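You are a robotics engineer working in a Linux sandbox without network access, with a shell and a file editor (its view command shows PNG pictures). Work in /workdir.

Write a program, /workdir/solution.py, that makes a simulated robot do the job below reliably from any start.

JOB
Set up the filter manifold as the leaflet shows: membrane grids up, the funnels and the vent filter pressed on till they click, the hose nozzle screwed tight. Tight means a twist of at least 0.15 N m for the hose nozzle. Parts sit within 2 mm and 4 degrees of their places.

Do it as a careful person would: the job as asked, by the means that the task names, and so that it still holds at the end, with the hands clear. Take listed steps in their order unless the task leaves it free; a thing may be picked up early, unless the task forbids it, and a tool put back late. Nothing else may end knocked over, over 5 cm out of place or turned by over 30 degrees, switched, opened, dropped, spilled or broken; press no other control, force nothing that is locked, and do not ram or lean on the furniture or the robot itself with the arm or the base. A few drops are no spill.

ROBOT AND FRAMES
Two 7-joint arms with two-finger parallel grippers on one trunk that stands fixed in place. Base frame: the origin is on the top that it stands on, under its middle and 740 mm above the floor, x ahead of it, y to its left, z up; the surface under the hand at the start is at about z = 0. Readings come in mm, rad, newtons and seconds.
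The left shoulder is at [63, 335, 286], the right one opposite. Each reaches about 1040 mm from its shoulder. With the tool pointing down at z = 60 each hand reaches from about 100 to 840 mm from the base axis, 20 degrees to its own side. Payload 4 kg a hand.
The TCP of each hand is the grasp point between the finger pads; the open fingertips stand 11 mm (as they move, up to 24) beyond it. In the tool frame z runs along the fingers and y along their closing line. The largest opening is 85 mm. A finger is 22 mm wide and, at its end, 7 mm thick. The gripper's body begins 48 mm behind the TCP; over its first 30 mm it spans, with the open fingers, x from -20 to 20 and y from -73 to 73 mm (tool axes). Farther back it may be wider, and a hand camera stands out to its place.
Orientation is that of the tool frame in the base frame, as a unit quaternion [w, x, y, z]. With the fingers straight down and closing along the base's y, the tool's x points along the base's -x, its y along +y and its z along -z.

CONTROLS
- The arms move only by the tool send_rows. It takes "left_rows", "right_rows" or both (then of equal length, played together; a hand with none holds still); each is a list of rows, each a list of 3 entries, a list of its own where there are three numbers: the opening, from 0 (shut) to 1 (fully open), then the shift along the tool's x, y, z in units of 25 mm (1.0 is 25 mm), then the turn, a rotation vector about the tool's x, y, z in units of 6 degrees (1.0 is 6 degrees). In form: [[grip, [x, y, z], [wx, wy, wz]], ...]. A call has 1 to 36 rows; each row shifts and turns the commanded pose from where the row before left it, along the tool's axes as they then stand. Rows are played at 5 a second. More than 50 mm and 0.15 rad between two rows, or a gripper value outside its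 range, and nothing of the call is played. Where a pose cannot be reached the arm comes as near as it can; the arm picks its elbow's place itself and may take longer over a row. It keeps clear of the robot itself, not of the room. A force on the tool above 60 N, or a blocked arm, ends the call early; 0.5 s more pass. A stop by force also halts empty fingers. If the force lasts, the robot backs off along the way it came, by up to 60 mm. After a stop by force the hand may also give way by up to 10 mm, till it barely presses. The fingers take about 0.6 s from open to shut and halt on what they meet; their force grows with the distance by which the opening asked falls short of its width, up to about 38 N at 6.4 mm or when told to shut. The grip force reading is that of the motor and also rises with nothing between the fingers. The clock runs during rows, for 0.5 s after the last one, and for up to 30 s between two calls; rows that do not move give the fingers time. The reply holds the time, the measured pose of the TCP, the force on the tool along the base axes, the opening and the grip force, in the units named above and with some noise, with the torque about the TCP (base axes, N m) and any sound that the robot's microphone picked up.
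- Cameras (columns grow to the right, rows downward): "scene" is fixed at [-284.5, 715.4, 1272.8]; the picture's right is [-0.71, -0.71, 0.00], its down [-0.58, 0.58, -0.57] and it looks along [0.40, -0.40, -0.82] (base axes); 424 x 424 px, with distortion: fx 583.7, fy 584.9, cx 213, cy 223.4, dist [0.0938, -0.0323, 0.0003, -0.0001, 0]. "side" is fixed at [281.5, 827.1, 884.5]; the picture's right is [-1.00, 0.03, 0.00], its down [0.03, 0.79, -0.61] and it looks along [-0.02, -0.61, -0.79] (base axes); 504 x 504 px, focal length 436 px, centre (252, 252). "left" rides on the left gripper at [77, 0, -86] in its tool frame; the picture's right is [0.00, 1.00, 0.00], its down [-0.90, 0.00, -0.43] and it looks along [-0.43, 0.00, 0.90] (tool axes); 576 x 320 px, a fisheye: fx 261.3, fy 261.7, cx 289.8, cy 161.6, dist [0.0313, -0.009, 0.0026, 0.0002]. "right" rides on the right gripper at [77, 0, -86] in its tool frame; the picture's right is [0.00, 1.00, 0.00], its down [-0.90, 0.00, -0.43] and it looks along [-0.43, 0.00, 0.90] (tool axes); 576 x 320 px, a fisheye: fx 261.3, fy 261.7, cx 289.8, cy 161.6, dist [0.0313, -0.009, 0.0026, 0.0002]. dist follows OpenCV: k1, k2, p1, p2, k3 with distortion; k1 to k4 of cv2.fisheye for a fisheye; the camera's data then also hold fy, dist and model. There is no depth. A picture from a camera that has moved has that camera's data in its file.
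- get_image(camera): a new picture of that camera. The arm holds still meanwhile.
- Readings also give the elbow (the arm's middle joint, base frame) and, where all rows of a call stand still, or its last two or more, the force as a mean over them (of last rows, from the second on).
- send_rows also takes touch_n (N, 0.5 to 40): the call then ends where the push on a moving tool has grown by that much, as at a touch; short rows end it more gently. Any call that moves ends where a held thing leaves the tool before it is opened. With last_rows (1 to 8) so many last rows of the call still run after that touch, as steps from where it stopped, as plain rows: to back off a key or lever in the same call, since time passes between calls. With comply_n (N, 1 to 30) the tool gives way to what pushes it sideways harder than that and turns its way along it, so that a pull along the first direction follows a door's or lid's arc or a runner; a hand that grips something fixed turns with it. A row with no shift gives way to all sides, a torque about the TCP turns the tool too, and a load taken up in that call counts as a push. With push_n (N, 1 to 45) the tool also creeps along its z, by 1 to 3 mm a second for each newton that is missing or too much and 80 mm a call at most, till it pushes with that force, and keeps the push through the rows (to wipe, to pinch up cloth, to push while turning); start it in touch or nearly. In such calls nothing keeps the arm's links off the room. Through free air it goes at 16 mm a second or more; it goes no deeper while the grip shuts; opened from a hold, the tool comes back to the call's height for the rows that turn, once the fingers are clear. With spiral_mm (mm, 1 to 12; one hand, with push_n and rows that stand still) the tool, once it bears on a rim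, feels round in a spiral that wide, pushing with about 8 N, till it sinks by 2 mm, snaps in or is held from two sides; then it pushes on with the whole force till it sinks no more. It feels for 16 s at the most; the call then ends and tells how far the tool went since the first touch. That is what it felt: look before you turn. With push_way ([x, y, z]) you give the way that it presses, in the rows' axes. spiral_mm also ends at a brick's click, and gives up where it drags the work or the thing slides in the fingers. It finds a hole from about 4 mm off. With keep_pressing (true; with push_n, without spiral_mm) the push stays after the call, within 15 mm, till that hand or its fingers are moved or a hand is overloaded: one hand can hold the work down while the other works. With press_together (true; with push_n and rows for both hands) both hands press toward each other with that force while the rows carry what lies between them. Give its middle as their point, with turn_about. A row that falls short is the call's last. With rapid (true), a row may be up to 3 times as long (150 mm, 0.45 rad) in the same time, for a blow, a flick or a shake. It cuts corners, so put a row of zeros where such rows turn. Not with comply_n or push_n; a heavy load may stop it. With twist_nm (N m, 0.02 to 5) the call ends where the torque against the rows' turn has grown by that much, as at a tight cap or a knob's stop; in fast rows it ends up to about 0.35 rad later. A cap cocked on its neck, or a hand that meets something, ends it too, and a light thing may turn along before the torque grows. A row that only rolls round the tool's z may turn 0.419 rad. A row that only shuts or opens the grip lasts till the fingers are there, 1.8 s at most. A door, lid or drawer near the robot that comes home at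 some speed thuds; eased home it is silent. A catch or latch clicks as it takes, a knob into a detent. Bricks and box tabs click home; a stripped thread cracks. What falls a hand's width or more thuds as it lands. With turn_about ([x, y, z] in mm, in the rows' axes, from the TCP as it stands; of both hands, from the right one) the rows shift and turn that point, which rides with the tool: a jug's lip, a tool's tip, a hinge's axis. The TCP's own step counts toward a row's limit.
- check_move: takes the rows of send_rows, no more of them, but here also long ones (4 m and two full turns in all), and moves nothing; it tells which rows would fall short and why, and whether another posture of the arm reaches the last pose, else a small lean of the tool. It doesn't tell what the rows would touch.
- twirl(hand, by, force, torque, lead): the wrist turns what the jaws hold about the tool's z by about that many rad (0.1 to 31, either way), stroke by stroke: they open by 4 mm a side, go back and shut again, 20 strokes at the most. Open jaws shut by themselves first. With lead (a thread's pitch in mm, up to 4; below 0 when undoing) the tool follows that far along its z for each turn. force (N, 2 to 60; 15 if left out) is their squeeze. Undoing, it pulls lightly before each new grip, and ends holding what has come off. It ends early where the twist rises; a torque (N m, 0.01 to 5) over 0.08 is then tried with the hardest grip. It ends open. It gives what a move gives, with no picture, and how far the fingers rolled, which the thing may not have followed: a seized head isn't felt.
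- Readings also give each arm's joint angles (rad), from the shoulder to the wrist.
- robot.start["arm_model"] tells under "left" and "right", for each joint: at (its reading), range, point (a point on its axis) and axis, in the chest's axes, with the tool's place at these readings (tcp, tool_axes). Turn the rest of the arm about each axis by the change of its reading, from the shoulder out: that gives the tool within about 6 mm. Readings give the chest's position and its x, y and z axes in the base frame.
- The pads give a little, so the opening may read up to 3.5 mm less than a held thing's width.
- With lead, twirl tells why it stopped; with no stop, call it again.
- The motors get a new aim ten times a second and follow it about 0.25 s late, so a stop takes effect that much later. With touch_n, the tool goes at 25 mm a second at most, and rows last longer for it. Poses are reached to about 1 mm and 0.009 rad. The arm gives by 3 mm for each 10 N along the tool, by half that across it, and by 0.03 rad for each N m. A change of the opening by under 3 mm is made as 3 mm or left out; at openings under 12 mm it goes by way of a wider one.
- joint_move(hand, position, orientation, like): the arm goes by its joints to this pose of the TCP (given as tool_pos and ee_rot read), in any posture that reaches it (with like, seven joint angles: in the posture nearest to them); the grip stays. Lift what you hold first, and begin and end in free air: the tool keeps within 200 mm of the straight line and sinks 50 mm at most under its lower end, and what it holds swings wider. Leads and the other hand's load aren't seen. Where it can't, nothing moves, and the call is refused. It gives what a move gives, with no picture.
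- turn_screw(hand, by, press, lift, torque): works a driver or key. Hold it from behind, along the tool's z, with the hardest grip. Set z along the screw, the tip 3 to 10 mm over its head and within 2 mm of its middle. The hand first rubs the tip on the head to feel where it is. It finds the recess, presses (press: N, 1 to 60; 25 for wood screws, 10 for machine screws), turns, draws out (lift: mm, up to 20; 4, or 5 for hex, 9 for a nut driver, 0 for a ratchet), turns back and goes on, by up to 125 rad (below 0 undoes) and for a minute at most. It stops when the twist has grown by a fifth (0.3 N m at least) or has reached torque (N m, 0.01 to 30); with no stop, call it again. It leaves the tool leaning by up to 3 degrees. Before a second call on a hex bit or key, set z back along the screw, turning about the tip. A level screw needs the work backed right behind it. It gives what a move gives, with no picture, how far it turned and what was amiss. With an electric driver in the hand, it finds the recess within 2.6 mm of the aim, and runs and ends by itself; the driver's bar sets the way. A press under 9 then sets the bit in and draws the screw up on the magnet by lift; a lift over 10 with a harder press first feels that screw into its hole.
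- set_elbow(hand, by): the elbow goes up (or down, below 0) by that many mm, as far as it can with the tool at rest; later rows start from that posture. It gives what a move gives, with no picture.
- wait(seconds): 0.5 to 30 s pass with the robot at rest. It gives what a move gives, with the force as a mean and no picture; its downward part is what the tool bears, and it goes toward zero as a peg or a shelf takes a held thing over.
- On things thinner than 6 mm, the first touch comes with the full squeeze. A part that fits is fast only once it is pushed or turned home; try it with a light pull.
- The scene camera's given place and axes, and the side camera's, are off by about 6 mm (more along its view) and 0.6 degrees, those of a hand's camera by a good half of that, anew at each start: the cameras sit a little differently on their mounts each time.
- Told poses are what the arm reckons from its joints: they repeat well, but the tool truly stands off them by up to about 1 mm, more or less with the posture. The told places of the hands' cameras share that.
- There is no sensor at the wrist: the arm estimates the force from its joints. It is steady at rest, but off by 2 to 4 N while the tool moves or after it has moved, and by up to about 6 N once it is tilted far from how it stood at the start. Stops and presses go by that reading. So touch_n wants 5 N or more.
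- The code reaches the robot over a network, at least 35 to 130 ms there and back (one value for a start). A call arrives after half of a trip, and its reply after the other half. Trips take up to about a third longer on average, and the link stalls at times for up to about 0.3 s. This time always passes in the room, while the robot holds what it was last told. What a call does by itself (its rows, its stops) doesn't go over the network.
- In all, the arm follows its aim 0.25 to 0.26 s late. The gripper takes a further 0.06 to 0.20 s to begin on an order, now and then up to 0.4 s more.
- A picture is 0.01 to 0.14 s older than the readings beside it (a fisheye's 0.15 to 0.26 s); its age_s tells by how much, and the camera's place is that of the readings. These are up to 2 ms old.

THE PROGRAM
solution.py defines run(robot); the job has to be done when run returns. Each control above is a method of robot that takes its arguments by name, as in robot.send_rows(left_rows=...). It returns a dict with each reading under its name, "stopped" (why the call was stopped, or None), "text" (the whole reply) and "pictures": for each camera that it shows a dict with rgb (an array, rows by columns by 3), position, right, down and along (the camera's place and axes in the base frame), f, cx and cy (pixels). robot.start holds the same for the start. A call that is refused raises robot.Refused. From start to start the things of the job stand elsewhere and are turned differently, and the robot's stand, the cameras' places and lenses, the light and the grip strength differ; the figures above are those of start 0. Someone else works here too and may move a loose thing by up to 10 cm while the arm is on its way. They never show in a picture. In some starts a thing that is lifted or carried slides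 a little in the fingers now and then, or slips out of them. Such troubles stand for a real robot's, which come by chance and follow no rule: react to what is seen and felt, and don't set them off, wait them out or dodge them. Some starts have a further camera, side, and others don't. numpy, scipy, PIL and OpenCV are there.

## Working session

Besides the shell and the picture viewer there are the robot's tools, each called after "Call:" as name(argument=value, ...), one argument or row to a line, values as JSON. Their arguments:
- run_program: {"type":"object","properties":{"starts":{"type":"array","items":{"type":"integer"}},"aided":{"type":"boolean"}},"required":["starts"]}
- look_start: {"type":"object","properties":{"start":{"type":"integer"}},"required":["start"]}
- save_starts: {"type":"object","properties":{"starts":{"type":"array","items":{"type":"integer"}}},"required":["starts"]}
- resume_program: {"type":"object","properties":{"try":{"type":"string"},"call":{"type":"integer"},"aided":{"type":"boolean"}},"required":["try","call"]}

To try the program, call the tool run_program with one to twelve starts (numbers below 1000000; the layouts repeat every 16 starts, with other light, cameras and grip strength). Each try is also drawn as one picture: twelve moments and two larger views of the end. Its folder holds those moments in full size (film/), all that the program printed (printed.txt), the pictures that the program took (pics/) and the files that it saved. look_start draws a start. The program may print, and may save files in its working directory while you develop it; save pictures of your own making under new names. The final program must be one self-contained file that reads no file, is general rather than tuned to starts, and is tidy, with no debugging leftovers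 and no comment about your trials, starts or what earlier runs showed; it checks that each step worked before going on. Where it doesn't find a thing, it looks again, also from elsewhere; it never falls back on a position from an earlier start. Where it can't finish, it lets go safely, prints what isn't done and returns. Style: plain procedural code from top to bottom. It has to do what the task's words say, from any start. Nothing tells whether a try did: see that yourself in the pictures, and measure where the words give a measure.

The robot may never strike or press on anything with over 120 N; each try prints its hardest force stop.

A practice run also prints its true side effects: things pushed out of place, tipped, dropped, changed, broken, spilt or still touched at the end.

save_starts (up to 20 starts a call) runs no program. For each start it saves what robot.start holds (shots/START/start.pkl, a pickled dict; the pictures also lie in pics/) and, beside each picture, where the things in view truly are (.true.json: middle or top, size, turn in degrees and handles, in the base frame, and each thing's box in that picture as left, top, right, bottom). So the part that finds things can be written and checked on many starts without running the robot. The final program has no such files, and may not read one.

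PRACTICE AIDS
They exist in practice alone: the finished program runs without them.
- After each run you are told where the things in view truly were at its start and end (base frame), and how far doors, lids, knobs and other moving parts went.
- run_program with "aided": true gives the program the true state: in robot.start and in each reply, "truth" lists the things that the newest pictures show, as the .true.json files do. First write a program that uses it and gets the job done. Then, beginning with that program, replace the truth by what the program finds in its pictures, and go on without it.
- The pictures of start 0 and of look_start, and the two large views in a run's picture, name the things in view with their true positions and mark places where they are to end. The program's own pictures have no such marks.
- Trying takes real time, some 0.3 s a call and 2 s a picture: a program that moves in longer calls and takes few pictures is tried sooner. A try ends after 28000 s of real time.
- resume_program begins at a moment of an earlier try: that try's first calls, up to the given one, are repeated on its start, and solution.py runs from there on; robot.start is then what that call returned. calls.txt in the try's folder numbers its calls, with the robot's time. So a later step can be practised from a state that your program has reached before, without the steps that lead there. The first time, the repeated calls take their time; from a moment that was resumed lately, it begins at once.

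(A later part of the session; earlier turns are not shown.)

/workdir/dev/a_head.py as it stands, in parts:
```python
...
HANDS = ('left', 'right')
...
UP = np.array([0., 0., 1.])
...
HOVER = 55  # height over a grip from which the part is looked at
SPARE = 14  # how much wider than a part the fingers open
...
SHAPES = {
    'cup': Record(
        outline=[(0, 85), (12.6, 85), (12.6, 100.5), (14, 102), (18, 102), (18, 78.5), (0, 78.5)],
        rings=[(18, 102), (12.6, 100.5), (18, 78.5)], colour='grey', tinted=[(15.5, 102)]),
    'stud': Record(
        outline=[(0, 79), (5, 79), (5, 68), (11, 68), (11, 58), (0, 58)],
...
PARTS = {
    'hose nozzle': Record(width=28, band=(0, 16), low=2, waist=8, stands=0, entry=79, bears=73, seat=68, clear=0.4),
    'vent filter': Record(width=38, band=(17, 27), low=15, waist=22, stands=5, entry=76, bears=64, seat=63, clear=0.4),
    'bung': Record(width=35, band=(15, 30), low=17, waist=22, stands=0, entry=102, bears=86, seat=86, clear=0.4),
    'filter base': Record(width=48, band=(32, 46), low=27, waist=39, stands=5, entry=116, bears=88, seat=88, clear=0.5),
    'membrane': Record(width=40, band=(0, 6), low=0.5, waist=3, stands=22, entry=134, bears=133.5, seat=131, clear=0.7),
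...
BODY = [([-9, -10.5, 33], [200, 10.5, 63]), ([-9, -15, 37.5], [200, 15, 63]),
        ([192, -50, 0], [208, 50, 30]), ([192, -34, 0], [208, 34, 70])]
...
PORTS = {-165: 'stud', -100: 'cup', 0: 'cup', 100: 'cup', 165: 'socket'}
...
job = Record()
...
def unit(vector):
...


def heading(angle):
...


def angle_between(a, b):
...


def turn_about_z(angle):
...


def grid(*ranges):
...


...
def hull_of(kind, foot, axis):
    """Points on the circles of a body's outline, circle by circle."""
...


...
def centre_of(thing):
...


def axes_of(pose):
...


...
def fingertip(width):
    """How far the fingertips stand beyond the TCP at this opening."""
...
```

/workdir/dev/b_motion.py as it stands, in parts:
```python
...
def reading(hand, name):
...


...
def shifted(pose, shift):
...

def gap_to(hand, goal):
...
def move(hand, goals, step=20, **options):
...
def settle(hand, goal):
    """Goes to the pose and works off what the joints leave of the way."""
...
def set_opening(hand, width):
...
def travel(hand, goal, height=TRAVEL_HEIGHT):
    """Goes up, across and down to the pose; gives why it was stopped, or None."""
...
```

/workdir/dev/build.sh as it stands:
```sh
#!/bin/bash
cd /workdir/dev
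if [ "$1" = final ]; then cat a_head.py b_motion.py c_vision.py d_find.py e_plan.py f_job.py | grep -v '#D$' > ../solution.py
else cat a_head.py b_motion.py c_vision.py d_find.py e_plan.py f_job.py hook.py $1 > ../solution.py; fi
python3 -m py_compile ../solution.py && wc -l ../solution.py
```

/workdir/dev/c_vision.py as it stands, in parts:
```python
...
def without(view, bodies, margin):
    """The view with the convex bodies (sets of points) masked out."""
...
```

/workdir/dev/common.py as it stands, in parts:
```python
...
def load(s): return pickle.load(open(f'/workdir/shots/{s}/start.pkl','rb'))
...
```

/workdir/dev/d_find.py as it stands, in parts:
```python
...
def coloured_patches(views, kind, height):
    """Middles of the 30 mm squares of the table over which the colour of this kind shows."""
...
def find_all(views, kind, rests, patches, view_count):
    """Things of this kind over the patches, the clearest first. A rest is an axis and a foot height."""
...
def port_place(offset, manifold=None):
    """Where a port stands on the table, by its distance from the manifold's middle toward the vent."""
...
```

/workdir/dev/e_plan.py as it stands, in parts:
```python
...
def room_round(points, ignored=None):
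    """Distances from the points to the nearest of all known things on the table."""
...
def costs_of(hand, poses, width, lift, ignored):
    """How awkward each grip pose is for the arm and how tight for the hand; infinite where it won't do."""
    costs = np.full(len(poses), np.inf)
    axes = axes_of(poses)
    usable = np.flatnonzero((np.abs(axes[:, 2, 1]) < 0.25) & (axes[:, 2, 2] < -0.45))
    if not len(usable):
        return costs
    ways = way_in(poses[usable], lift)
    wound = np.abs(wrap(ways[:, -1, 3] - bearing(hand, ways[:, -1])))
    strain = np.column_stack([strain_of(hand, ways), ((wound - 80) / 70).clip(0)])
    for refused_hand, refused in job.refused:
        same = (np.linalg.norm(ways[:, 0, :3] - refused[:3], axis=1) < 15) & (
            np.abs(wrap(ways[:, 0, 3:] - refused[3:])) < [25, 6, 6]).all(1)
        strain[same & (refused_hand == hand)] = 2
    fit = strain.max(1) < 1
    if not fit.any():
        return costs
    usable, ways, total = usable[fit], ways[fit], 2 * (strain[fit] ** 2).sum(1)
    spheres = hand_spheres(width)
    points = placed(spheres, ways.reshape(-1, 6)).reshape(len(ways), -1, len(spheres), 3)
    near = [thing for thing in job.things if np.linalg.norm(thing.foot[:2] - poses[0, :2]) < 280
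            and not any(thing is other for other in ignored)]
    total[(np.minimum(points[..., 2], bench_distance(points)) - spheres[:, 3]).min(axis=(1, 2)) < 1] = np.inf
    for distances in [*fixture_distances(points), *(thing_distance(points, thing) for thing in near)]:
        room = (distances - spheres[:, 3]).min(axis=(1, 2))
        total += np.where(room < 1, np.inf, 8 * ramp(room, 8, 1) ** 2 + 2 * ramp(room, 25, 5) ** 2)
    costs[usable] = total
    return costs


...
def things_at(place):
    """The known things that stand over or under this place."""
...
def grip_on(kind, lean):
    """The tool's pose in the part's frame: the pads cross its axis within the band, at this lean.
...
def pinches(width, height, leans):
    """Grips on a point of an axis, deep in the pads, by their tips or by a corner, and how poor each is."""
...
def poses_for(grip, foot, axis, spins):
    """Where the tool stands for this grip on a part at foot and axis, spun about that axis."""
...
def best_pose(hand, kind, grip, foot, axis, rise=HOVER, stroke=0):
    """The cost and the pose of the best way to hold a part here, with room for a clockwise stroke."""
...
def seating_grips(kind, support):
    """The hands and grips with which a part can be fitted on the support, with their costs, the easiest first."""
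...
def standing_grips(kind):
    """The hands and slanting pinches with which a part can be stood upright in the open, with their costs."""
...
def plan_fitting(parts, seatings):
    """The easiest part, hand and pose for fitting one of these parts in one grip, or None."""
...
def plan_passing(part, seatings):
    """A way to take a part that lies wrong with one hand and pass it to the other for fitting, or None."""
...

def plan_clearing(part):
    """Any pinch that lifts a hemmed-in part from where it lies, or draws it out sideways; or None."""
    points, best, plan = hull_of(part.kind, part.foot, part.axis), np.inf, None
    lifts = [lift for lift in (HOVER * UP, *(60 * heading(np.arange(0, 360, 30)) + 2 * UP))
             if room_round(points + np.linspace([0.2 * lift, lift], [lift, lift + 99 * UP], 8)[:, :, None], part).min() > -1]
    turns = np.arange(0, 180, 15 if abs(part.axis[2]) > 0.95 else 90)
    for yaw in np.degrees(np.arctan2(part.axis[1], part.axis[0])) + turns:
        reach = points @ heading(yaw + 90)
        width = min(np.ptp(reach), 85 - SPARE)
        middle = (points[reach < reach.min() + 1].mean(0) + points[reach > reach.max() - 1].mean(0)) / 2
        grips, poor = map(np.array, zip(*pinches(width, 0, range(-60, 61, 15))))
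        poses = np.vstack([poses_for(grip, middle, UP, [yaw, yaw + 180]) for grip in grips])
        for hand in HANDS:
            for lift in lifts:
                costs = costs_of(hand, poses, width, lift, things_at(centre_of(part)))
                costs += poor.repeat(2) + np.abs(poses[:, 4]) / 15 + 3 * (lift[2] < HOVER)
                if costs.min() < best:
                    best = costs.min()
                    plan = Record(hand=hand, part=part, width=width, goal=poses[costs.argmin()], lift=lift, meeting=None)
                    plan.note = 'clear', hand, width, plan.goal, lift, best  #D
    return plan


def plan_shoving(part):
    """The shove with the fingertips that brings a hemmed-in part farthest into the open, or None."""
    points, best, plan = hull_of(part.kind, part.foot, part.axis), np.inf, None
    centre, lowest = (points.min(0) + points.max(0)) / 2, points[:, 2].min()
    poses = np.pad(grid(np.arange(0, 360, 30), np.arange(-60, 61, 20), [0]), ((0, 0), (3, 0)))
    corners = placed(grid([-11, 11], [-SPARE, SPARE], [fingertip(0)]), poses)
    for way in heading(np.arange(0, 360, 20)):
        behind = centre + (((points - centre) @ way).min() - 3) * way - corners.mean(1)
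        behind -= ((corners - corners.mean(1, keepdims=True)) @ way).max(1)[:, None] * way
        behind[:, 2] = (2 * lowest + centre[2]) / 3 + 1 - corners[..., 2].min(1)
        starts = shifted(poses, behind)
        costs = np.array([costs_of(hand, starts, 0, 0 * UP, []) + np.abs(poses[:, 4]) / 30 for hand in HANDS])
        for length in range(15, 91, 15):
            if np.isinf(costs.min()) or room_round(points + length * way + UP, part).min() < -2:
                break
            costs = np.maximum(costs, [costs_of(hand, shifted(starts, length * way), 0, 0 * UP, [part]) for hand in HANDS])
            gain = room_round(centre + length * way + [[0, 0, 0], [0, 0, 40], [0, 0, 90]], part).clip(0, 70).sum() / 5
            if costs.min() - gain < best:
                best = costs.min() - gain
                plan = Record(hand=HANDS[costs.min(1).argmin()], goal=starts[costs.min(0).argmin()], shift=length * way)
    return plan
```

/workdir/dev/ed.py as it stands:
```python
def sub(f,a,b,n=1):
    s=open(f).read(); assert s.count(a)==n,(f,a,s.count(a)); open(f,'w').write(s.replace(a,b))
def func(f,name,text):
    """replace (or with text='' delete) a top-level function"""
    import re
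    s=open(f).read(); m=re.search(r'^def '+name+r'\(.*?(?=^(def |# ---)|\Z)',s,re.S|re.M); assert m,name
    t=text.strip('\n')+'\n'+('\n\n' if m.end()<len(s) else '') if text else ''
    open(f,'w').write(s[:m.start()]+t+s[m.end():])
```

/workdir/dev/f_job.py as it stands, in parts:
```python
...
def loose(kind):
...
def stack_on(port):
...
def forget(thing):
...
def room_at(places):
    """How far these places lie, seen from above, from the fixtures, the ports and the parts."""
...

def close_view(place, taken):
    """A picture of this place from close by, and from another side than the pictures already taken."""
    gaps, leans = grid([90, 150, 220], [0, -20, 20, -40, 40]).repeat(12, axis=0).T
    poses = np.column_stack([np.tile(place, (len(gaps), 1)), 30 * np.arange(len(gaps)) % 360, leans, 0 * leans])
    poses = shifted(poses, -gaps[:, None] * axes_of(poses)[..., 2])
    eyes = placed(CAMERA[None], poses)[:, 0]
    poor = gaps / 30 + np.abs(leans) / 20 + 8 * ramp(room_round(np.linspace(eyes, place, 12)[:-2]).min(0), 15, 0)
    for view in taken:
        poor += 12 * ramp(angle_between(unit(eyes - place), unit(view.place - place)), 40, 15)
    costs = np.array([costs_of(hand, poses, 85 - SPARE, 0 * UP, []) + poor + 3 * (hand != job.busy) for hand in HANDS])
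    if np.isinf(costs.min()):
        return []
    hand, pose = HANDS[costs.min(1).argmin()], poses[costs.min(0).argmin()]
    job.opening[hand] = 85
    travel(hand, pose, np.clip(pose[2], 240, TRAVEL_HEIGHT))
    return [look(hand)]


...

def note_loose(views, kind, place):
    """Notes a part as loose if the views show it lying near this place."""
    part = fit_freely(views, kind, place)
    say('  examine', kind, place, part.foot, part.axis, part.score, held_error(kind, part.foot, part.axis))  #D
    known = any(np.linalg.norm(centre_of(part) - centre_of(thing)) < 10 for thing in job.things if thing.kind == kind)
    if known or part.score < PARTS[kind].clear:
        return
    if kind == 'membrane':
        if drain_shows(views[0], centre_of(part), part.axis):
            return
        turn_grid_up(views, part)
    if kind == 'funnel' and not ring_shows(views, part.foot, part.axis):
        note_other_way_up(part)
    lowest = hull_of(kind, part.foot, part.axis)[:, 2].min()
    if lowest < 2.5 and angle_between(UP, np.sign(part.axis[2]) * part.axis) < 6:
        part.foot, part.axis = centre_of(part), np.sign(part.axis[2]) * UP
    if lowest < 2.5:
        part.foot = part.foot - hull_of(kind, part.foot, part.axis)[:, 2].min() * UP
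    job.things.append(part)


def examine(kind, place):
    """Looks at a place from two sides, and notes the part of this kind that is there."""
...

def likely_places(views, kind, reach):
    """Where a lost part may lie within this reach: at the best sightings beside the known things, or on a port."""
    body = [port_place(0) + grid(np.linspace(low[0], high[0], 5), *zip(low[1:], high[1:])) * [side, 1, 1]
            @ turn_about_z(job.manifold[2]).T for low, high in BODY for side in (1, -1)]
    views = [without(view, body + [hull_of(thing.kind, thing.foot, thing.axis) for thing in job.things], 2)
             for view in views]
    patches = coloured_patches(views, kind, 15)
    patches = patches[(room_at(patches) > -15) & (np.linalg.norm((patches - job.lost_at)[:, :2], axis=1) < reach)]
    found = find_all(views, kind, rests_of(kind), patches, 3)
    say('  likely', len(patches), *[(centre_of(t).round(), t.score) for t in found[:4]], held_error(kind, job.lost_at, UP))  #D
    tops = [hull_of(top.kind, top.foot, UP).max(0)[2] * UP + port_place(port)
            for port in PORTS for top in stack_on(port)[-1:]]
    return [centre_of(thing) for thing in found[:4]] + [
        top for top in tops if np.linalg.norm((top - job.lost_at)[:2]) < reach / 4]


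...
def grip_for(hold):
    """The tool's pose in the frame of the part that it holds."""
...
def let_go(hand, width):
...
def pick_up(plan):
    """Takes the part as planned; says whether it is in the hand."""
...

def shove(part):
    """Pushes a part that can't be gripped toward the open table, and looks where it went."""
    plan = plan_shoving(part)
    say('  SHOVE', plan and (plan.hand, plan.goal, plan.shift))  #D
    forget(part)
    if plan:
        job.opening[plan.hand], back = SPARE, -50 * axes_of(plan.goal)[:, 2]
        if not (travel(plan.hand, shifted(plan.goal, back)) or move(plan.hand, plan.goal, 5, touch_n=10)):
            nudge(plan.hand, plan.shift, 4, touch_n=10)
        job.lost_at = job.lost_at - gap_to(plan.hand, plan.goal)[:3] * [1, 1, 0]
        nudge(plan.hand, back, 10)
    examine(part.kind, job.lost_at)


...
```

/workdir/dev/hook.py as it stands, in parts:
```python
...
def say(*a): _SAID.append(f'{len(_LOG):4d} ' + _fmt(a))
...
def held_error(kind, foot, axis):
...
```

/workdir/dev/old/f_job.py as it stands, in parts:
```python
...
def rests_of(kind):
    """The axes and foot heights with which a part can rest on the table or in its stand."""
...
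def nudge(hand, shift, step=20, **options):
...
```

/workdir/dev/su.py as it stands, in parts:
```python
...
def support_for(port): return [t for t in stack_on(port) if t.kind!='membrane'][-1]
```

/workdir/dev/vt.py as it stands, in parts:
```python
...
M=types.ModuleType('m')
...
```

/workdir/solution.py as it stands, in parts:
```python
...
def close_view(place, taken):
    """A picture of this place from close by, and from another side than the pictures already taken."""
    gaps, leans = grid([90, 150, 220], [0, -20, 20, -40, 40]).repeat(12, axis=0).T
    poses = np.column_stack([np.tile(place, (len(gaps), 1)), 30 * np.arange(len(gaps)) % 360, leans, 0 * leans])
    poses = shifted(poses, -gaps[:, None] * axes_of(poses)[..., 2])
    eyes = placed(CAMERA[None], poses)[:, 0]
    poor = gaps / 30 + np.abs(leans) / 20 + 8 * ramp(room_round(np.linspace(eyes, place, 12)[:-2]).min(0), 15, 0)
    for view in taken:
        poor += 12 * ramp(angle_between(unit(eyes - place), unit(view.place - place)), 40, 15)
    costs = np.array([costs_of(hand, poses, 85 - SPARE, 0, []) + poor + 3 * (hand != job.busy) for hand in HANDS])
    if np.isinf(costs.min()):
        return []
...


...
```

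```bash
cat > /tmp/e34.py <<'EOF'
from ed import *
import shutil,re
f='e_plan.py'
old=open('/tmp/e_plan_bak.py').read()
shutil.copy('/tmp/e_plan_bak.py',f)
sub('f_job.py',"85 - SPARE, 0 * UP, [])","85 - SPARE, 0, [])")
func(f,'plan_shoving','')
func(f,'plan_clearing','''
def waist_of(points, yaw):
    """The middle and the width of a body where fingers at this yaw close on it."""
    reach = points @ heading(yaw + 90)
    middle = (points[reach < reach.min() + 1].mean(0) + points[reach > reach.max() - 1].mean(0)) / 2
    return middle, min(np.ptp(reach), 85 - SPARE)


def plan_clearing(part):
    """Any pinch that lifts a hemmed-in part from where it lies, or None."""
    points, best, plan = hull_of(part.kind, part.foot, part.axis), np.inf, None
    if room_round(points + np.linspace(5 * UP, HOVER * UP, 6)[:, None], part).min() < -1:
        return None
    turns = np.arange(0, 180, 15 if abs(part.axis[2]) > 0.95 else 90)
    for yaw in np.degrees(np.arctan2(part.axis[1], part.axis[0])) + turns:
        middle, width = waist_of(points, yaw)
        for grip, poor in pinches(width, 0, range(-60, 61, 15)):
            poses = poses_for(grip, middle, UP, [yaw, yaw + 180])
            for hand in HANDS:
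                costs = costs_of(hand, poses, width, HOVER, things_at(centre_of(part))) + poor + abs(grip[4]) / 15
                if costs.min() < best:
                    best = costs.min()
                    plan = Record(hand=hand, part=part, width=width, goal=poses[costs.argmin()], meeting=None)
                    plan.note = 'clear', hand, width, plan.goal, best  #D
    return plan


def tips_at(places, yaws, leans, width):
    """Poses with the lowest edge of the fingertips at these places."""
    poses = np.column_stack([places, yaws, leans, 0 * leans])
    edges = np.column_stack([-11 * np.sign(leans), 0 * leans, 0 * leans + fingertip(width)])
    return shifted(poses, -np.einsum('nij,nj->ni', axes_of(poses), edges))


def sliding_starts(part):
    """Ways to get at a part for sliding it: the width between the fingers (none for a push),
    the poses, how poor each is, and the headings in which the part can be slid."""
    points, headings = hull_of(part.kind, part.foot, part.axis), np.arange(0, 360, 20)
    low = points[:, 2].min() + 1.5
    for angle in headings:
        middle, width = waist_of(points, angle)
        leans, short, height = grid(range(-60, 61, 15), [-0.1, 0.1, 0.22], [low, max(low, middle[2] - 8)]).T
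        places = middle * [1, 1, 0] - np.outer(short * width * np.sign(leans), heading(angle)) + np.outer(height, UP)
        yield width, tips_at(places, angle + 0 * leans, leans, width), 20 * np.abs(short), headings
        way, centre = heading(angle), centre_of(part)
        yaws, leans = grid(range(0, 360, 30), range(-60, 61, 15)).T
        behind = ((centre - points) @ way).max() + 4 + SPARE * np.abs(heading(yaws + 90) @ way) + 11 * (leans == 0)
        yield 0, tips_at(centre * [1, 1, 0] - np.outer(behind, way) + low * UP, yaws, leans, 0), 4, [angle]


def plan_sliding(part):
    """The pinch or push that slides a hemmed-in part farthest into the open, or None."""
    points, best, plan = hull_of(part.kind, part.foot, part.axis), np.inf, None
    for width, poses, poor, headings in sliding_starts(part):
        for hand in HANDS:
            first = costs_of(hand, poses, width, 0, [part] if width else []) + poor + np.abs(poses[:, 4]) / 30
            starts, first = poses[first.argsort()[:8]], np.sort(first)[:8]
            for way in heading(np.array(headings)):
                costs = first
                for length in range(10, 91, 10):
                    if np.isinf(costs.min()) or room_round(points + length * way + UP, part).min() < -1:
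                        break
                    costs = np.maximum(costs, costs_of(hand, shifted(starts, length * way), width, 0, [part]))
                    room = room_round(centre_of(part) + length * way + np.outer([0, 40, 90], UP), part).clip(-20, 70)
                    if costs.min() - room.sum() / 4 < best:
                        best = costs.min() - room.sum() / 4
                        plan = Record(hand=hand, width=width, goal=starts[costs.argmin()], shift=length * way)
    return plan
''')
EOF
cd /workdir/dev && PYTHONPATH=. python3 /tmp/e34.py; export OMP_NUM_THREADS=1 OPENBLAS_NUM_THREADS=1
cat > t38.py <<'EOF'
from su import *
from collections import Counter
M.say=lambda *a: None
C=Counter()
for n,(s,port,st) in enumerate(pickle.load(open(f'/tmp/hem{sys.argv[1]}.pkl','rb'))):
    if len(sys.argv)>2 and str(n) not in sys.argv[2:]: continue
    vars(job).update(pickle.loads(st)); part=job.things[-1]; t0=time.time()
    local=(centre_of(part)-port_place(0))@turn_about_z(job.manifold[2]); at=centre_of(part)[:2].round()
    seat=seating_grips(part.kind,support_for(port)); R=[]
    for k in range(4):
        r=k and ('fit' if plan_fitting([part],seat) else 'pass' if plan_passing(part,seat) else None)
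        r=r or ('stand' if abs(part.axis[2])<.7 and plan_fitting([part],standing_grips(part.kind)) else None) or plan_clearing(part) and 'lift'
        if r: R.append(r); break
        p=plan_sliding(part)
        if not p: R.append(None); break
        R.append(('draw' if p.width else 'push')+'%.0f'%np.linalg.norm(p.shift)); part.foot=part.foot+p.shift-(0 if p.width else 4)*unit(p.shift)
    C[(R[-1] or 'none')[:4]]+=1
    if len(R)>1 or not R[0]: print(n,'L',s,part.kind,'tilt',round(angle_between(part.axis,UP)),'local',local.round(),'at',at,R,round(time.time()-t0),flush=True)
print(C)
EOF
(timeout 570 python3 t38.py 1 > /tmp/a.txt 2>&1 &  timeout 570 python3 t38.py 2 > /tmp/b.txt 2>&1; wait); cat /tmp/a.txt /tmp/b.txt
```

```text
0 L 6 membrane tilt 0 local [  6. -23.   3.] at [231. 104.] ['draw90', 'fit'] 17
1 L 15 bung tilt 68 local [116. -19.  16.] at [214. 227.] ['draw70', 'fit'] 10
2 L 13 bung tilt 90 local [108.  90.  17.] at [179. 328.] ['draw10', 'draw10', 'draw90', 'stand'] 21
3 L 15 bung tilt 180 local [ 84. -10.  15.] at [208. 194.] ['draw60', 'pass'] 6
4 L 2 membrane tilt 0 local [-57.  -0.   3.] at [251.  49.] ['push10', 'push10', 'push10', 'push10'] 25
5 L 1 bung tilt 90 local [-56.  25.  17.] at [ 196. -143.] ['draw70', 'pass'] 9
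6 L 10 filter base tilt 180 local [155. -20.   7.] at [232. 161.] ['push10', None] 9
7 L 15 bung tilt 180 local [-149.  -12.   15.] at [234. -37.] [None] 5
9 L 7 bung tilt 0 local [-164.   15.   14.] at [185.  52.] ['push10', None] 10
10 L 9 membrane tilt 0 local [92. 27.  3.] at [174. -40.] ['push30', None] 12
11 L 2 hose nozzle tilt 109 local [-130.   -7.   13.] at [259. -23.] ['push10', 'push10', None] 18
13 L 10 membrane tilt 180 local [-9. 58.  3.] at [160.  -6.] ['draw90', 'pass'] 16
14 L 2 hose nozzle tilt 109 local [-174.   29.   13.] at [224. -68.] [None] 5
16 L 14 bung tilt 90 local [-52. -19.  17.] at [273.  47.] ['draw30', 'lift'] 9
18 L 6 bung tilt 0 local [-66. -28.  14.] at [226.  33.] ['draw60', 'fit'] 24
19 L 5 membrane tilt 0 local [ 96. -24.   3.] at [228. 257.] ['draw70', 'fit'] 11
20 L 7 bung tilt 68 local [47. 21. 16.] at [201. 263.] ['push10', None] 8
22 L 8 bung tilt 180 local [-116.  -13.   15.] at [255.  -6.] ['push10', 'push10', 'push10', None] 22
23 L 14 membrane tilt 0 local [128. -13.   3.] at [258. 227.] ['push10', 'push10', 'push10', 'push10'] 17
24 L 15 membrane tilt 0 local [-75.  31.   3.] at [184.  32.] ['push10', 'push10', 'push10', 'push10'] 22
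25 L 7 membrane tilt 180 local [-90.  17.   3.] at [191. 126.] ['draw90', 'pass'] 9
27 L 14 hose nozzle tilt 0 local [-152.  -22.   17.] at [282. -53.] ['draw60', 'fit'] 6
28 L 5 membrane tilt 0 local [-149.   42.    3.] at [146.  16.] [None] 8
29 L 10 membrane tilt 0 local [-75.   9.   3.] at [210. -70.] ['push10', 'push10', 'push10', 'push10'] 23
30 L 0 bung tilt 0 local [-56.  22.  14.] at [188.  52.] ['push10', 'push10', None] 14
32 L 13 membrane tilt 180 local [72. 15.  3.] at [251. 285.] ['push10', None] 7
34 L 15 membrane tilt 0 local [ 12. -32.   3.] at [238. 125.] ['draw60', 'fit'] 20
35 L 7 funnel tilt 89 local [ 6. 47. 28.] at [171. 225.] ['draw60', 'pass'] 8
36 L 6 membrane tilt 180 local [103. -21.   3.] at [242. 201.] ['draw70', 'pass'] 10
Counter({'none': 11, 'lift': 7, 'fit': 6, 'pass': 6, 'push': 4, 'stan': 3})
0 L 2 membrane tilt 0 local [-81. -31.   3.] at [283.  25.] ['draw60', 'fit'] 22
1 L 8 membrane tilt 180 local [ 22. -18.   3.] at [253. 132.] ['draw70', 'pass'] 11
2 L 1 membrane tilt 180 local [ -4. -19.   3.] at [236. -88.] ['draw80', 'pass'] 10
3 L 12 filter base tilt 90 local [-118.  -51.   24.] at [ 288. -315.] ['draw40', 'fit'] 16
4 L 12 membrane tilt 180 local [-48.   6.   3.] at [ 228. -247.] ['push10', 'push10', 'push10', 'push10'] 19
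6 L 0 bung tilt 0 local [-61.   5.  14.] at [204.  45.] [None] 5
7 L 7 hose nozzle tilt 90 local [-74.  -6.  14.] at [215. 140.] ['draw20', 'draw80', 'fit'] 17
9 L 9 filter base tilt 90 local [-167.  -42.   24.] at [ 215. -305.] ['draw70', 'pass'] 8
10 L 13 membrane tilt 0 local [-81.  27.   3.] at [225. 134.] ['draw80', 'fit'] 15
11 L 6 hose nozzle tilt 0 local [-134.  -21.   17.] at [209. -34.] ['draw70', 'fit'] 8
12 L 11 bung tilt 68 local [ 70. -22.  16.] at [255.  67.] ['draw80', 'fit'] 13
13 L 1 membrane tilt 0 local [  5. -11.   3.] at [227. -81.] ['push10', 'push20', 'push10', 'push10'] 24
18 L 7 bung tilt 68 local [132.  80.  16.] at [152. 354.] [None] 3
20 L 5 membrane tilt 0 local [118.  76.   3.] at [131. 285.] [None] 7
21 L 8 filter base tilt 58 local [-35. -33.  24.] at [271.  76.] ['draw60', 'fit'] 24
22 L 5 vent filter tilt 47 local [ 79. -22.  17.] at [226. 239.] ['draw70', 'fit'] 6
25 L 7 filter base tilt 58 local [18. 42. 24.] at [177. 237.] ['draw70', 'fit'] 7
26 L 15 membrane tilt 180 local [-135.  -21.    3.] at [242. -22.] ['draw90', 'pass'] 10
27 L 12 membrane tilt 0 local [-142.   78.    3.] at [ 160. -344.] [None] 4
29 L 6 hose nozzle tilt 0 local [-227.   -3.   17.] at [ 179. -123.] ['push10', None] 13
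30 L 3 membrane tilt 0 local [-168.   19.    3.] at [ 195. -255.] ['push10', 'push10', None] 10
31 L 1 filter base tilt 90 local [ 65. 139.  24.] at [ 74. -30.] ['draw70', 'pass'] 16
33 L 1 hose nozzle tilt 109 local [-113.   40.   13.] at [ 185. -202.] ['draw70', 'pass'] 14
35 L 11 hose nozzle tilt 90 local [-117.   -7.   14.] at [ 233. -119.] ['push10', 'push10', 'push10', 'push10'] 17
36 L 7 membrane tilt 0 local [-11. -28.   3.] at [244. 200.] ['draw70', 'fit'] 16
37 L 13 membrane tilt 180 local [44. 34.  3.] at [229. 258.] ['draw40', 'pass'] 6
38 L 3 filter base tilt 90 local [-5. 39. 24.] at [183. -91.] ['draw60', 'pass'] 12
39 L 0 bung tilt 90 local [-128.  124.   17.] at [ 82. -15.] ['draw90', 'pass'] 6
41 L 2 bung tilt 180 local [-34. -12.  15.] at [263.  72.] ['push10', 'push10', 'push10', None] 21
42 L 11 membrane tilt 180 local [-57.  -9.   3.] at [237. -59.] ['push10', 'push10', 'push10', 'push10'] 26
45 L 11 membrane tilt 180 local [-90.  15.   3.] at [212. -91.] ['push30', 'push10', 'push10', 'push10'] 25
46 L 10 bung tilt 180 local [40. -9. 15.] at [225.  46.] ['push10', 'push10', None] 15
47 L 4 bung tilt 68 local [106.  19.  16.] at [208. 118.] ['draw70', 'pass'] 12
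48 L 15 bung tilt 90 local [81. 35. 17.] at [164. 187.] ['draw60', 'pass'] 14
49 L 14 membrane tilt 180 local [-22. -26.   3.] at [279.  78.] ['draw60', 'pass'] 17
Counter({'lift': 15, 'pass': 12, 'fit': 10, 'none': 8, 'push': 5, 'stan': 1})
```

```bash
cat > /tmp/e35.py <<'EOF'
from ed import *
f='e_plan.py'
sub(f,"(axes[:, 2, 2] < -0.45))","(axes[:, 2, 2] < -0.38))")
func(f,'tips_at','')
func(f,'sliding_starts','')
func(f,'plan_sliding','''
def plan_drawing(part):
    """The pinch, if only with the pads' corners, that draws a hemmed-in part farthest into the open; or None."""
    points, best, plan = hull_of(part.kind, part.foot, part.axis), np.inf, None
    shifts = np.arange(10, 91, 10)[:, None] * heading(np.arange(0, 360, 20))[:, None]
    blocked = room_round(points + shifts[:, :, None] + UP, part).min(-1) < -1
    gains = room_round(centre_of(part) + shifts[:, :, None] + np.outer([0, 40, 90], UP), part).clip(-20, 70).sum(-1) / 4
    for yaw in range(0, 360, 15):
        middle, width = waist_of(points, yaw)
        heights = points[:, 2].min() + 1.5, middle[2] - 8
        lean, short, height = grid([-45, -30, -15, 0, 15, 30, 45, 56, 66], [-0.1, 0.1, 0.2, 0.3], heights).T
        corners = middle * [1, 1, 0] - np.outer(short * width * np.sign(lean), heading(yaw)) + np.outer(height, UP)
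        poses = np.column_stack([corners, yaw + 0 * lean, lean, 0 * lean])
        axes = axes_of(poses)
        poses = shifted(poses, 11 * np.sign(lean)[:, None] * axes[..., 0] - fingertip(width) * axes[..., 2])
        for hand in HANDS:
            first = costs_of(hand, poses, width, 0, [part]) + 150 * short ** 2 + np.abs(lean) / 30
            starts = poses[first.argsort()[:6]]
            for way in zip(shifts, blocked, gains):
                costs = np.sort(first)[:6]
                for shift, stop, gain in zip(*way):
                    if stop or costs.min() - gains.max() > best or np.isinf(costs.min()):
                        break
                    costs = np.maximum(costs, costs_of(hand, shifted(starts, shift), width, 0, [part]))
                    if costs.min() - gain < best:
                        best = costs.min() - gain
                        plan = Record(hand=hand, width=width, goal=starts[costs.argmin()], shift=shift)
    return plan
''')
f='f_job.py'
func(f,'shove','''
def draw_out(part):
    """Draws a part that can't be lifted toward the open table, and looks where it went."""
    plan = plan_drawing(part)
    say('  DRAW', plan and (plan.hand, plan.goal, plan.shift))  #D
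    forget(part)
    if plan:
        hand, back = plan.hand, -40 * axes_of(plan.goal)[:, 2]
        job.opening[hand] = plan.width + SPARE
        if not travel(hand, shifted(plan.goal, back)):
            settle(hand, shifted(plan.goal, back))
            move(hand, plan.goal, 5, touch_n=8)
            set_opening(hand, 0)
            say('  pinched', gap_to(hand, plan.goal), reading(hand, 'grip_width'), plan.width)  #D
            nudge(hand, plan.shift, 5, touch_n=15)
            job.lost_at = centre_of(part) - gap_to(hand, plan.goal)[:3] * (reading(hand, 'grip_width') > 4)
            set_opening(hand, plan.width + SPARE)
        nudge(hand, back, 10)
    examine(part.kind, job.lost_at)
''')
sub(f,"        shove(part)\n","        draw_out(part)\n")
sub('t38.py',"plan_sliding","plan_drawing")
EOF
cd /workdir/dev && PYTHONPATH=. python3 /tmp/e35.py; export OMP_NUM_THREADS=1 OPENBLAS_NUM_THREADS=1
(timeout 570 python3 t38.py 1 4 6 7 9 10 11 14 20 22 23 24 28 29 30 32 > /tmp/a.txt 2>&1 &  timeout 570 python3 t38.py 2 4 6 13 18 20 27 29 30 35 41 42 45 46 > /tmp/b.txt 2>&1; wait); cat /tmp/a.txt /tmp/b.txt
```

```text
4 L 2 membrane tilt 0 local [-57.  -0.   3.] at [251.  49.] [None] 4
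6 L 10 filter base tilt 180 local [155. -20.   7.] at [232. 161.] ['draw30', 'pass'] 4
7 L 15 bung tilt 180 local [-149.  -12.   15.] at [234. -37.] [None] 3
9 L 7 bung tilt 0 local [-164.   15.   14.] at [185.  52.] [None] 3
10 L 9 membrane tilt 0 local [92. 27.  3.] at [174. -40.] ['draw50', 'draw70', 'fit'] 10
11 L 2 hose nozzle tilt 109 local [-130.   -7.   13.] at [259. -23.] [None] 4
14 L 2 hose nozzle tilt 109 local [-174.   29.   13.] at [224. -68.] [None] 4
20 L 7 bung tilt 68 local [47. 21. 16.] at [201. 263.] [None] 3
22 L 8 bung tilt 180 local [-116.  -13.   15.] at [255.  -6.] ['draw70', 'pass'] 7
23 L 14 membrane tilt 0 local [128. -13.   3.] at [258. 227.] ['draw80', 'fit'] 3
24 L 15 membrane tilt 0 local [-75.  31.   3.] at [184.  32.] [None] 3
28 L 5 membrane tilt 0 local [-149.   42.    3.] at [146.  16.] [None] 6
29 L 10 membrane tilt 0 local [-75.   9.   3.] at [210. -70.] ['draw90', 'fit'] 3
30 L 0 bung tilt 0 local [-56.  22.  14.] at [188.  52.] ['draw90', 'fit'] 4
32 L 13 membrane tilt 180 local [72. 15.  3.] at [251. 285.] [None] 2
Counter({'none': 9, 'fit': 4, 'pass': 2})
4 L 12 membrane tilt 180 local [-48.   6.   3.] at [ 228. -247.] [None] 2
6 L 0 bung tilt 0 local [-61.   5.  14.] at [204.  45.] [None] 3
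13 L 1 membrane tilt 0 local [  5. -11.   3.] at [227. -81.] ['draw60', 'fit'] 5
18 L 7 bung tilt 68 local [132.  80.  16.] at [152. 354.] [None] 2
20 L 5 membrane tilt 0 local [118.  76.   3.] at [131. 285.] [None] 5
27 L 12 membrane tilt 0 local [-142.   78.    3.] at [ 160. -344.] [None] 4
29 L 6 hose nozzle tilt 0 local [-227.   -3.   17.] at [ 179. -123.] [None] 5
30 L 3 membrane tilt 0 local [-168.   19.    3.] at [ 195. -255.] [None] 2
35 L 11 hose nozzle tilt 90 local [-117.   -7.   14.] at [ 233. -119.] ['draw80', 'lift'] 5
41 L 2 bung tilt 180 local [-34. -12.  15.] at [263.  72.] ['draw80', 'pass'] 5
42 L 11 membrane tilt 180 local [-57.  -9.   3.] at [237. -59.] ['draw40', 'pass'] 6
45 L 11 membrane tilt 180 local [-90.  15.   3.] at [212. -91.] ['draw80', 'pass'] 5
46 L 10 bung tilt 180 local [40. -9. 15.] at [225.  46.] [None] 3
Counter({'none': 8, 'pass': 3, 'fit': 1, 'lift': 1})
```

```bash
cat > /tmp/e36.py <<'EOF'
from ed import *
f='f_job.py'
sub(f,'''def close_view(place, taken):''','''def past_known(views):
    """The views with the manifold and the known parts masked out."""
    body = [port_place(0) + grid(np.linspace(low[0], high[0], 5), *zip(low[1:], high[1:])) * [side, 1, 1]
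            @ turn_about_z(job.manifold[2]).T for low, high in BODY for side in (1, -1)]
    return [without(view, body + [hull_of(thing.kind, thing.foot, thing.axis) for thing in job.things], 2)
            for view in views]


def close_view(place, taken):''')
func(f,'likely_places','''
def likely_places(views, kind, reach):
    """Where a lost part may lie within this reach, the likeliest first: beside the known things, or on a port."""
    views = past_known(views)
    patches = coloured_patches(views, kind, 15)
    patches = patches[(room_at(patches) > -15) & (np.linalg.norm((patches - job.lost_at)[:, :2], axis=1) < reach)]
    places = [(thing.score, centre_of(thing)) for thing in find_all(views, kind, rests_of(kind), patches, 3)[:4]]
    say('  likely', len(patches), *[(p.round(), s) for s, p in places], held_error(kind, job.lost_at, UP))  #D
    for port in PORTS:
        top = stack_on(port)[-1]
        if np.linalg.norm((top.foot - job.lost_at)[:2]) < reach / 4:
            places.append((0.8 * PARTS[kind].clear, top.foot + np.max(SHAPES[top.kind].outline, 0)[1] * UP))
    return [place for _, place in sorted(places, key=lambda entry: -entry[0])]
''')
sub(f,"        note_loose(views, kind, place)\n","        note_loose(past_known(views) if place[2] < 50 else views, kind, place)\n")
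EOF
cd /workdir/dev && PYTHONPATH=. python3 /tmp/e36.py; cat > x_under.py <<'EOF'

# ---- experiment: put parts under the pipe
_D = Record()
def screw_home(plan): return True
_fit_part = fit_part
def fit_part(kind, port):
    if _D.left.get(kind, 0) <= 0: return _fit_part(kind, port)
    _D.left[kind] -= 1
    for _ in range(12):
        T = port_place(0) + turn_about_z(job.manifold[2]) @ [_D.rng.uniform(-150, 150), _D.rng.uniform(-24, -12) * _D.rng.choice([1, 1, -1]), 0]
        if kind == 'hose nozzle': T = T + unit(turn_about_z(job.manifold[2])[:, 1] * np.sign((T - port_place(0)) @ turn_about_z(job.manifold[2])[:, 1])) * 9
        ghost = Record(kind=kind, foot=T, axis=UP, port=None)
        d = plan_drawing(ghost)
        if not d or np.linalg.norm(d.shift) < 55: continue
        there = Record(kind=kind, foot=T + d.shift, axis=UP, port=None)
        S = [(c, h, grip_on(kind, l)) for h in HANDS for l in (0, 8, 16, 24, 32) for c in [best_pose(h, kind, grip_on(kind, l), there.foot + 1.5 * UP, UP)[0]]]
        plan = plan_fitting(loose(kind), S)
        if plan: break
    else: return say('  no place')
    if not pick_up(plan): _D.left[kind] += 1; return
    cost, goal = best_pose(plan.hand, kind, grip_for(plan.hold), there.foot + 1.2 * UP, UP)
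    travel(plan.hand, shifted(goal, HOVER * UP)); settle(plan.hand, shifted(goal, 10 * UP)); settle(plan.hand, goal); let_go(plan.hand, plan.width + 3)
    hand, back = d.hand, -40 * axes_of(d.goal)[:, 2]; job.opening[hand] = d.width + SPARE; g = shifted(d.goal, d.shift)
    travel(hand, shifted(g, back)); settle(hand, shifted(g, back)); move(hand, g, 5, touch_n=8); set_opening(hand, 0); w = reading(hand, 'grip_width')
    nudge(hand, -d.shift, 5, touch_n=15); set_opening(hand, d.width + SPARE); nudge(hand, back, 10)
    job.lost_at = T + _D.rng.normal(0, 40, 3)
    say('  HIDDEN', kind, T, (T - port_place(0)) @ turn_about_z(job.manifold[2]), w, d.goal)
_steps_left = steps_left
def steps_left(): return [s for s in _steps_left() if s[0] != 'funnel']
_run0 = _run
def _run(robot):
    _D.rng = np.random.default_rng(int(robot.start['pictures']['left']['rgb'].sum()) % 100000)
    _D.left = {'hose nozzle': 1, 'bung': 2, 'membrane': 2}
    _run0(robot)
EOF
./build.sh x_under.py
```

```text
1727 ../solution.py
```

Call:
run_program(
  starts=[55,56],
  aided=true,
)

```text
start 55: the program ran to its end; ended at 2993 s after 3560 calls; force stops 0; side effects: none; picture: runs/020_start55/film.png
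truly, at the start (base frame, mm): steel manifold middle [217.0, 214.0, 51.0], turned -96.0 degrees; rubber bung middle [291.0, 514.0, 15.0], turned -85.0 degrees; rubber bung middle [112.0, 461.0, 15.0], turned -88.0 degrees; rubber bung middle [335.0, 604.0, 15.0], turned -73.0 degrees; filter base middle [358.0, 504.0, 28.0], turned -90.0 degrees; filter base middle [358.0, 439.0, 28.0], turned -90.0 degrees; filter base middle [359.0, 374.0, 28.0], turned -90.0 degrees; membrane disc middle [337.0, -90.0, 25.0], turned -87.0 degrees; membrane disc middle [341.0, -155.0, 25.0], turned -87.0 degrees; membrane disc middle [345.0, -220.0, 25.0], turned -87.0 degrees; filter funnel middle [127.0, -82.0, 34.0], turned -56.0 degrees; filter funnel middle [227.0, -158.0, 34.0], turned -85.0 degrees; filter funnel middle [127.0, -189.0, 34.0], turned -111.0 degrees; vent filter middle [253.0, 690.0, 28.0], turned -96.0 degrees; hose nozzle middle [330.0, -20.0, 21.0], turned -91.0 degrees; drying block middle [358.0, 439.0, 13.0], turned -90.0 degrees
truly, at the end (base frame, mm): 
Not done: the bung on the port at -100 mm from the middle of the manifold.
Not done: the bung on the port at 0 mm from the middle of the manifold.
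Not done: the bung on the port at 100 mm from the middle of the manifold.
Not done: the filter base on the port at -100 mm from the middle of the manifold.
Not done: the filter base on the port at 0 mm from the middle of the manifold.
Not done: the filter base on the port at 100 mm from the middle of the manifold.
Not done: the membrane on the port at -100 mm from the middle of the manifold.
Not done: the membrane on the port at 0 mm from the middle of the manifold.
Not done: the membrane on the port at 100 mm from the middle of the manifold.
calls 2798 pics 97 cpu 165

start 56: the program ran to its end; ended at 2389 s after 1127 calls; force stops 0; side effects: none; picture: runs/020_start56/film.png
truly, at the start (base frame, mm): steel manifold middle [236.0, 109.0, 51.0], turned -87.0 degrees; rubber bung middle [296.0, 379.0, 15.0], turned -75.0 degrees; rubber bung middle [174.0, 358.0, 15.0], turned -91.0 degrees; rubber bung middle [361.0, 479.0, 15.0], turned -73.0 degrees; filter base middle [361.0, 379.0, 28.0], turned -90.0 degrees; filter base middle [361.0, 314.0, 28.0], turned -90.0 degrees; filter base middle [361.0, 249.0, 28.0], turned -90.0 degrees; membrane disc middle [423.0, -143.0, 25.0], turned -70.0 degrees; membrane disc middle [445.0, -204.0, 25.0], turned -70.0 degrees; membrane disc middle [467.0, -266.0, 25.0], turned -70.0 degrees; filter funnel middle [227.0, -154.0, 34.0], turned -84.0 degrees; filter funnel middle [275.0, -248.0, 34.0], turned -60.0 degrees; filter funnel middle [191.0, -335.0, 34.0], turned -100.0 degrees; vent filter middle [247.0, 576.0, 28.0], turned -92.0 degrees; hose nozzle middle [363.0, -69.0, 21.0], turned -64.0 degrees; leaflet middle [541.0, 182.0, 133.0], turned -95.0 degrees
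truly, at the end (base frame, mm): steel manifold middle [236.0, 109.0, 51.0], turned -87.0 degrees; rubber bung middle [236.0, 109.0, 101.0], turned 164.0 degrees; rubber bung middle [231.0, 209.0, 101.0], turned 97.0 degrees; rubber bung middle [240.0, 10.0, 101.0], turned -146.0 degrees; filter base middle [236.0, 109.0, 111.0], turned 75.0 degrees; filter base middle [231.0, 209.0, 111.0], turned -120.0 degrees; filter base middle [240.0, 10.0, 111.0], turned -135.0 degrees; membrane disc middle [237.0, 93.0, 3.0], turned -43.0 degrees; membrane disc middle [445.0, -204.0, 25.0], turned -70.0 degrees; membrane disc middle [218.0, 144.0, 3.0], turned 154.0 degrees; filter funnel middle [227.0, -154.0, 34.0], turned -84.0 degrees; filter funnel middle [275.0, -248.0, 34.0], turned -60.0 degrees; filter funnel middle [191.0, -335.0, 34.0], turned -100.0 degrees; vent filter middle [229.0, 274.0, 86.0], turned -152.0 degrees; hose nozzle middle [243.0, -56.0, 94.0], turned -137.0 degrees; vent block middle [247.0, 576.0, 9.0], turned -92.0 degrees
Not done: the membrane on the port at -100 mm from the middle of the manifold.
Not done: the membrane on the port at 0 mm from the middle of the manifold.
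Not done: the membrane on the port at 100 mm from the middle of the manifold.
calls 1126 pics 241 cpu 315
```

```bash
cd /workdir/runs; grep -v -E "noted|carry |grid" 020_start55/said.txt | cut -c1-190 | head -75
```

```text
  54 manifold [218.4 213.9 84.0] l[-0.92 0.45 5.4 -0.41 -0.09 -0.28] r[-1.4 -4.5 6.4 -0.22 -0.26 -0.44] [482.0 176.0 -9.0]
  60   sight hose nozzle [330.0 -19.2 0.01] [0.04 0.81 0.01] 0.75 err [0.00 0.80 0.00] tilt 0 0
  63   shut 27.2 35.8 [0.00 -0.10 0.70]
  86   HIDDEN hose nozzle [240.7 172.9 0.00] [-38.5 -26.5 0.00] 27.2 [246.2 172.9 28.1 0.00 -30.0 0.00]
  95   likely 4 [242.0 174.0 17.0] 0.55 err [68.0 -11.8 -46.0] tilt 0 0
 101   examine hose nozzle [242.0 174.0 17.5] [242.7 172.5 0.84] [-0.00 -0.00 1.00] 0.77 err [1.7 -0.60 0.80] tilt 0 0
 101 hose nozzle -165 None t 217.5
 101   FREE UP False clear left 28.0 [256.2 168.8 29.2 -15.0 -15.0 -0.00] 6.4
 104   sight hose nozzle [242.3 172.5 -0.07] [-0.39 0.02 -0.07] 0.81 err [1.3 -0.50 -0.10] tilt 0 0
 112   shut 27.6 35.6 [-0.60 0.70 -1.8]
 115   PUT DOWN [325.0 25.0 0.00] False 0.00
 117   lowered [-0.13 -0.22 -0.07 -0.15 0.01 0.08] [1.1 0.10 3.1] True False
 127   examine hose nozzle [325.0 25.0 20.0] [326.6 24.6 1.2] [-0.00 -0.00 1.00] 0.79 err [1.6 -0.50 1.2] tilt 0 0
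 127 hose nozzle -165 direct left 0.00 [326.6 24.5 26.4 0.00 0.00 -0.00] 0.00 t 272.8
 130   sight hose nozzle [326.4 24.3 -0.05] [-0.23 -0.28 -0.05] 0.78 err [1.4 -0.70 -0.00] tilt 0 0
 138   shut 27.9 35.5 [-1.1 0.60 0.20]
 142   hold [-0.83 -0.35 0.02] [0.06 0.05 0.00] 0.86 0.82 27.9 err [0.50 -1.0 0.00] tilt 0 0
 142   support stud [-0.09 0.20 0.00] 0.89
 150   lowered [-0.27 -0.61 0.53 0.20 -0.17 -0.06] [-0.10 1.0 2.0] True False
 152 vent filter 165 direct left -16.0 [259.2 690.0 45.5 0.00 -16.0 -0.00] 1.7 t 315.8
 155   sight vent filter [253.0 689.1 5.0] [-1.0 -0.90 0.03] 0.80 err [-0.00 -0.90 -0.50] tilt 0 0
 159   shut 35.5 34.8 [-1.6 1.2 0.30]
 163   hold [-2.2 1.0 2.6] [0.79 0.49 -0.22] 0.67 0.81 35.1 err [-0.40 -2.4 -1.4] tilt 1 0
 163   support socket [-1.7 -1.7 -0.01] 0.96
 169   lowered [-0.02 -0.08 -1.0 0.10 -0.28 0.24] [0.10 0.30 1.4] True False
 172   pressed 3 10.3 True
 183   sight bung [291.0 513.7 -0.05] [-1.0 -0.25 -0.05] 0.88 err [-0.00 -0.30 -0.00] tilt 0 0
 191   shut 26.0 35.7 [0.10 1.4 1.1]
 193   swing refused [250.7 442.2 379.9 60.0 31.8 0.13]
 210   swing refused [54.4 137.4 351.8 18.2 32.1 0.04]
 224   HIDDEN bung [185.2 85.4 0.00] [-131.3 19.5 0.00] 0.00 [173.1 88.7 26.1 165.0 -45.0 0.00]
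 225   swing refused [37.6 135.3 368.0 125.5 -24.4 -0.08]
 239   likely 2 [70.0 196.0 15.0] 0.69 err [102.9 -97.1 -20.1] tilt 0 180
 245   examine bung [70.0 196.0 15.5] [70.2 195.7 30.6] [-0.01 -0.00 -1.00] 0.78 err [2.0 -0.40 0.60] tilt 179 180
 248   TRAVEL None [371.5 289.4 -204.3 131.1 24.8 -2.4] [147 -14 10 125 -10 91 -34]
 251   TRAVEL None [179.8 68.1 -203.2 81.3 12.5 -1.0] [164 -74 -27 116 -37 118 -175]
 254   TRAVEL None [26.6 5.9 -203.8 -34.9 2.2 -0.17] [175 -62 -57 96 -55 118 -7]
 257   TRAVEL None [20.7 2.5 -202.0 -3.5 1.9 -0.15] [175 -62 -57 96 -56 117 -7]
 260   TRAVEL None [14.9 -2.6 -203.8 -98.6 1.2 -0.01] [175 -63 -58 94 -56 118 46]
 264   sight bung [336.1 602.6 0.02] [0.14 -1.4 0.02] 0.91 err [1.1 -1.4 0.00] tilt 0 0
 272   shut 26.0 35.8 [-1.6 0.60 2.1]
 274   swing refused [312.4 604.4 337.7 0.12 8.3 -0.01]
 307   HIDDEN bung [250.7 350.9 0.00] [139.6 -17.8 0.00] 0.00 [263.1 347.5 27.6 345.0 -30.0 0.00]
 319   likely 3 [252.0 530.0 14.0] 0.85 err [40.6 -206.7 -102.1] tilt 0 0
 327   examine bung [252.0 530.0 14.5] [254.0 530.3 0.29] [-0.02 0.01 1.00] 0.85 err [1.6 -1.6 0.30] tilt 1 0
 327 bung -100 direct left 0.00 [253.6 530.4 40.7 0.00 0.00 -0.00] 0.20 t 611.2
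 328   swing refused [212.7 597.5 380.5 119.9 -19.9 -0.07]
 331   sight bung [252.6 530.3 -0.05] [-1.0 -0.16 -0.05] 0.90 err [0.60 -1.7 -0.10] tilt 0 0
 336   shut 26.0 36.4 [-1.8 1.8 0.70]
 338   swing refused [252.3 529.9 380.5 0.00 -0.23 0.11]
 340   CARRY fell short [-51.3 -228.9 -217.0 0.00 0.00 0.34] [175 16 -176 112 1 83 9]
 341   swing refused [257.9 343.7 379.7 -0.11 -0.11 -0.34]
 343   CARRY fell short [-50.7 -226.4 -250.3 -116.9 -0.15 1.5] [176 16 -175 107 0 89 12]
 344   swing refused [258.4 340.8 380.2 -3.1 0.03 -1.1]
 346   CARRY fell short [-49.5 -224.1 -250.9 -84.4 -0.53 1.7] [176 16 -175 107 0 89 15]
 347   swing refused [257.4 338.6 380.1 -5.6 0.41 -1.4]
 349   CARRY fell short [-48.9 -221.9 -252.2 -53.3 -0.22 2.2] [176 16 -175 106 0 90 15]
 350   swing refused [256.8 336.2 379.0 -6.7 0.11 -1.8]
 353   swing refused [257.6 332.9 380.2 -6.6 0.47 -2.2]
 356   swing refused [258.9 330.4 379.9 -6.6 0.62 -2.8]
 359   swing refused [259.9 328.5 379.5 -6.6 0.30 -3.2]
 362   swing refused [261.3 325.9 380.4 -6.6 0.66 -3.5]
 365   swing refused [263.4 324.2 380.3 -6.2 0.91 -4.2]
 368   swing refused [265.2 321.4 379.9 -6.2 0.80 -4.2]
 371   swing refused [266.4 319.0 381.0 -6.0 0.95 -4.9]
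 374   swing refused [268.0 316.6 380.1 -5.5 1.1 -5.6]
 377   swing refused [268.0 314.4 380.0 -5.5 1.1 -5.6]
 380   swing refused [270.4 312.2 379.7 -5.4 1.2 -6.3]
 383   swing refused [271.3 310.5 380.6 -5.5 1.0 -6.7]
 386   swing refused [273.6 308.4 379.9 -5.5 1.4 -7.1]
 389   swing refused [273.6 306.6 379.9 -5.1 1.4 -7.7]
 392   swing refused [275.2 304.4 379.9 -5.0 1.5 -7.7]
 395   swing refused [276.7 303.0 379.8 -5.0 1.4 -7.6]
 398   swing refused [277.3 302.0 379.8 -5.1 1.5 -8.4]
 401   swing refused [277.9 301.2 380.4 -4.9 1.5 -8.4]
```

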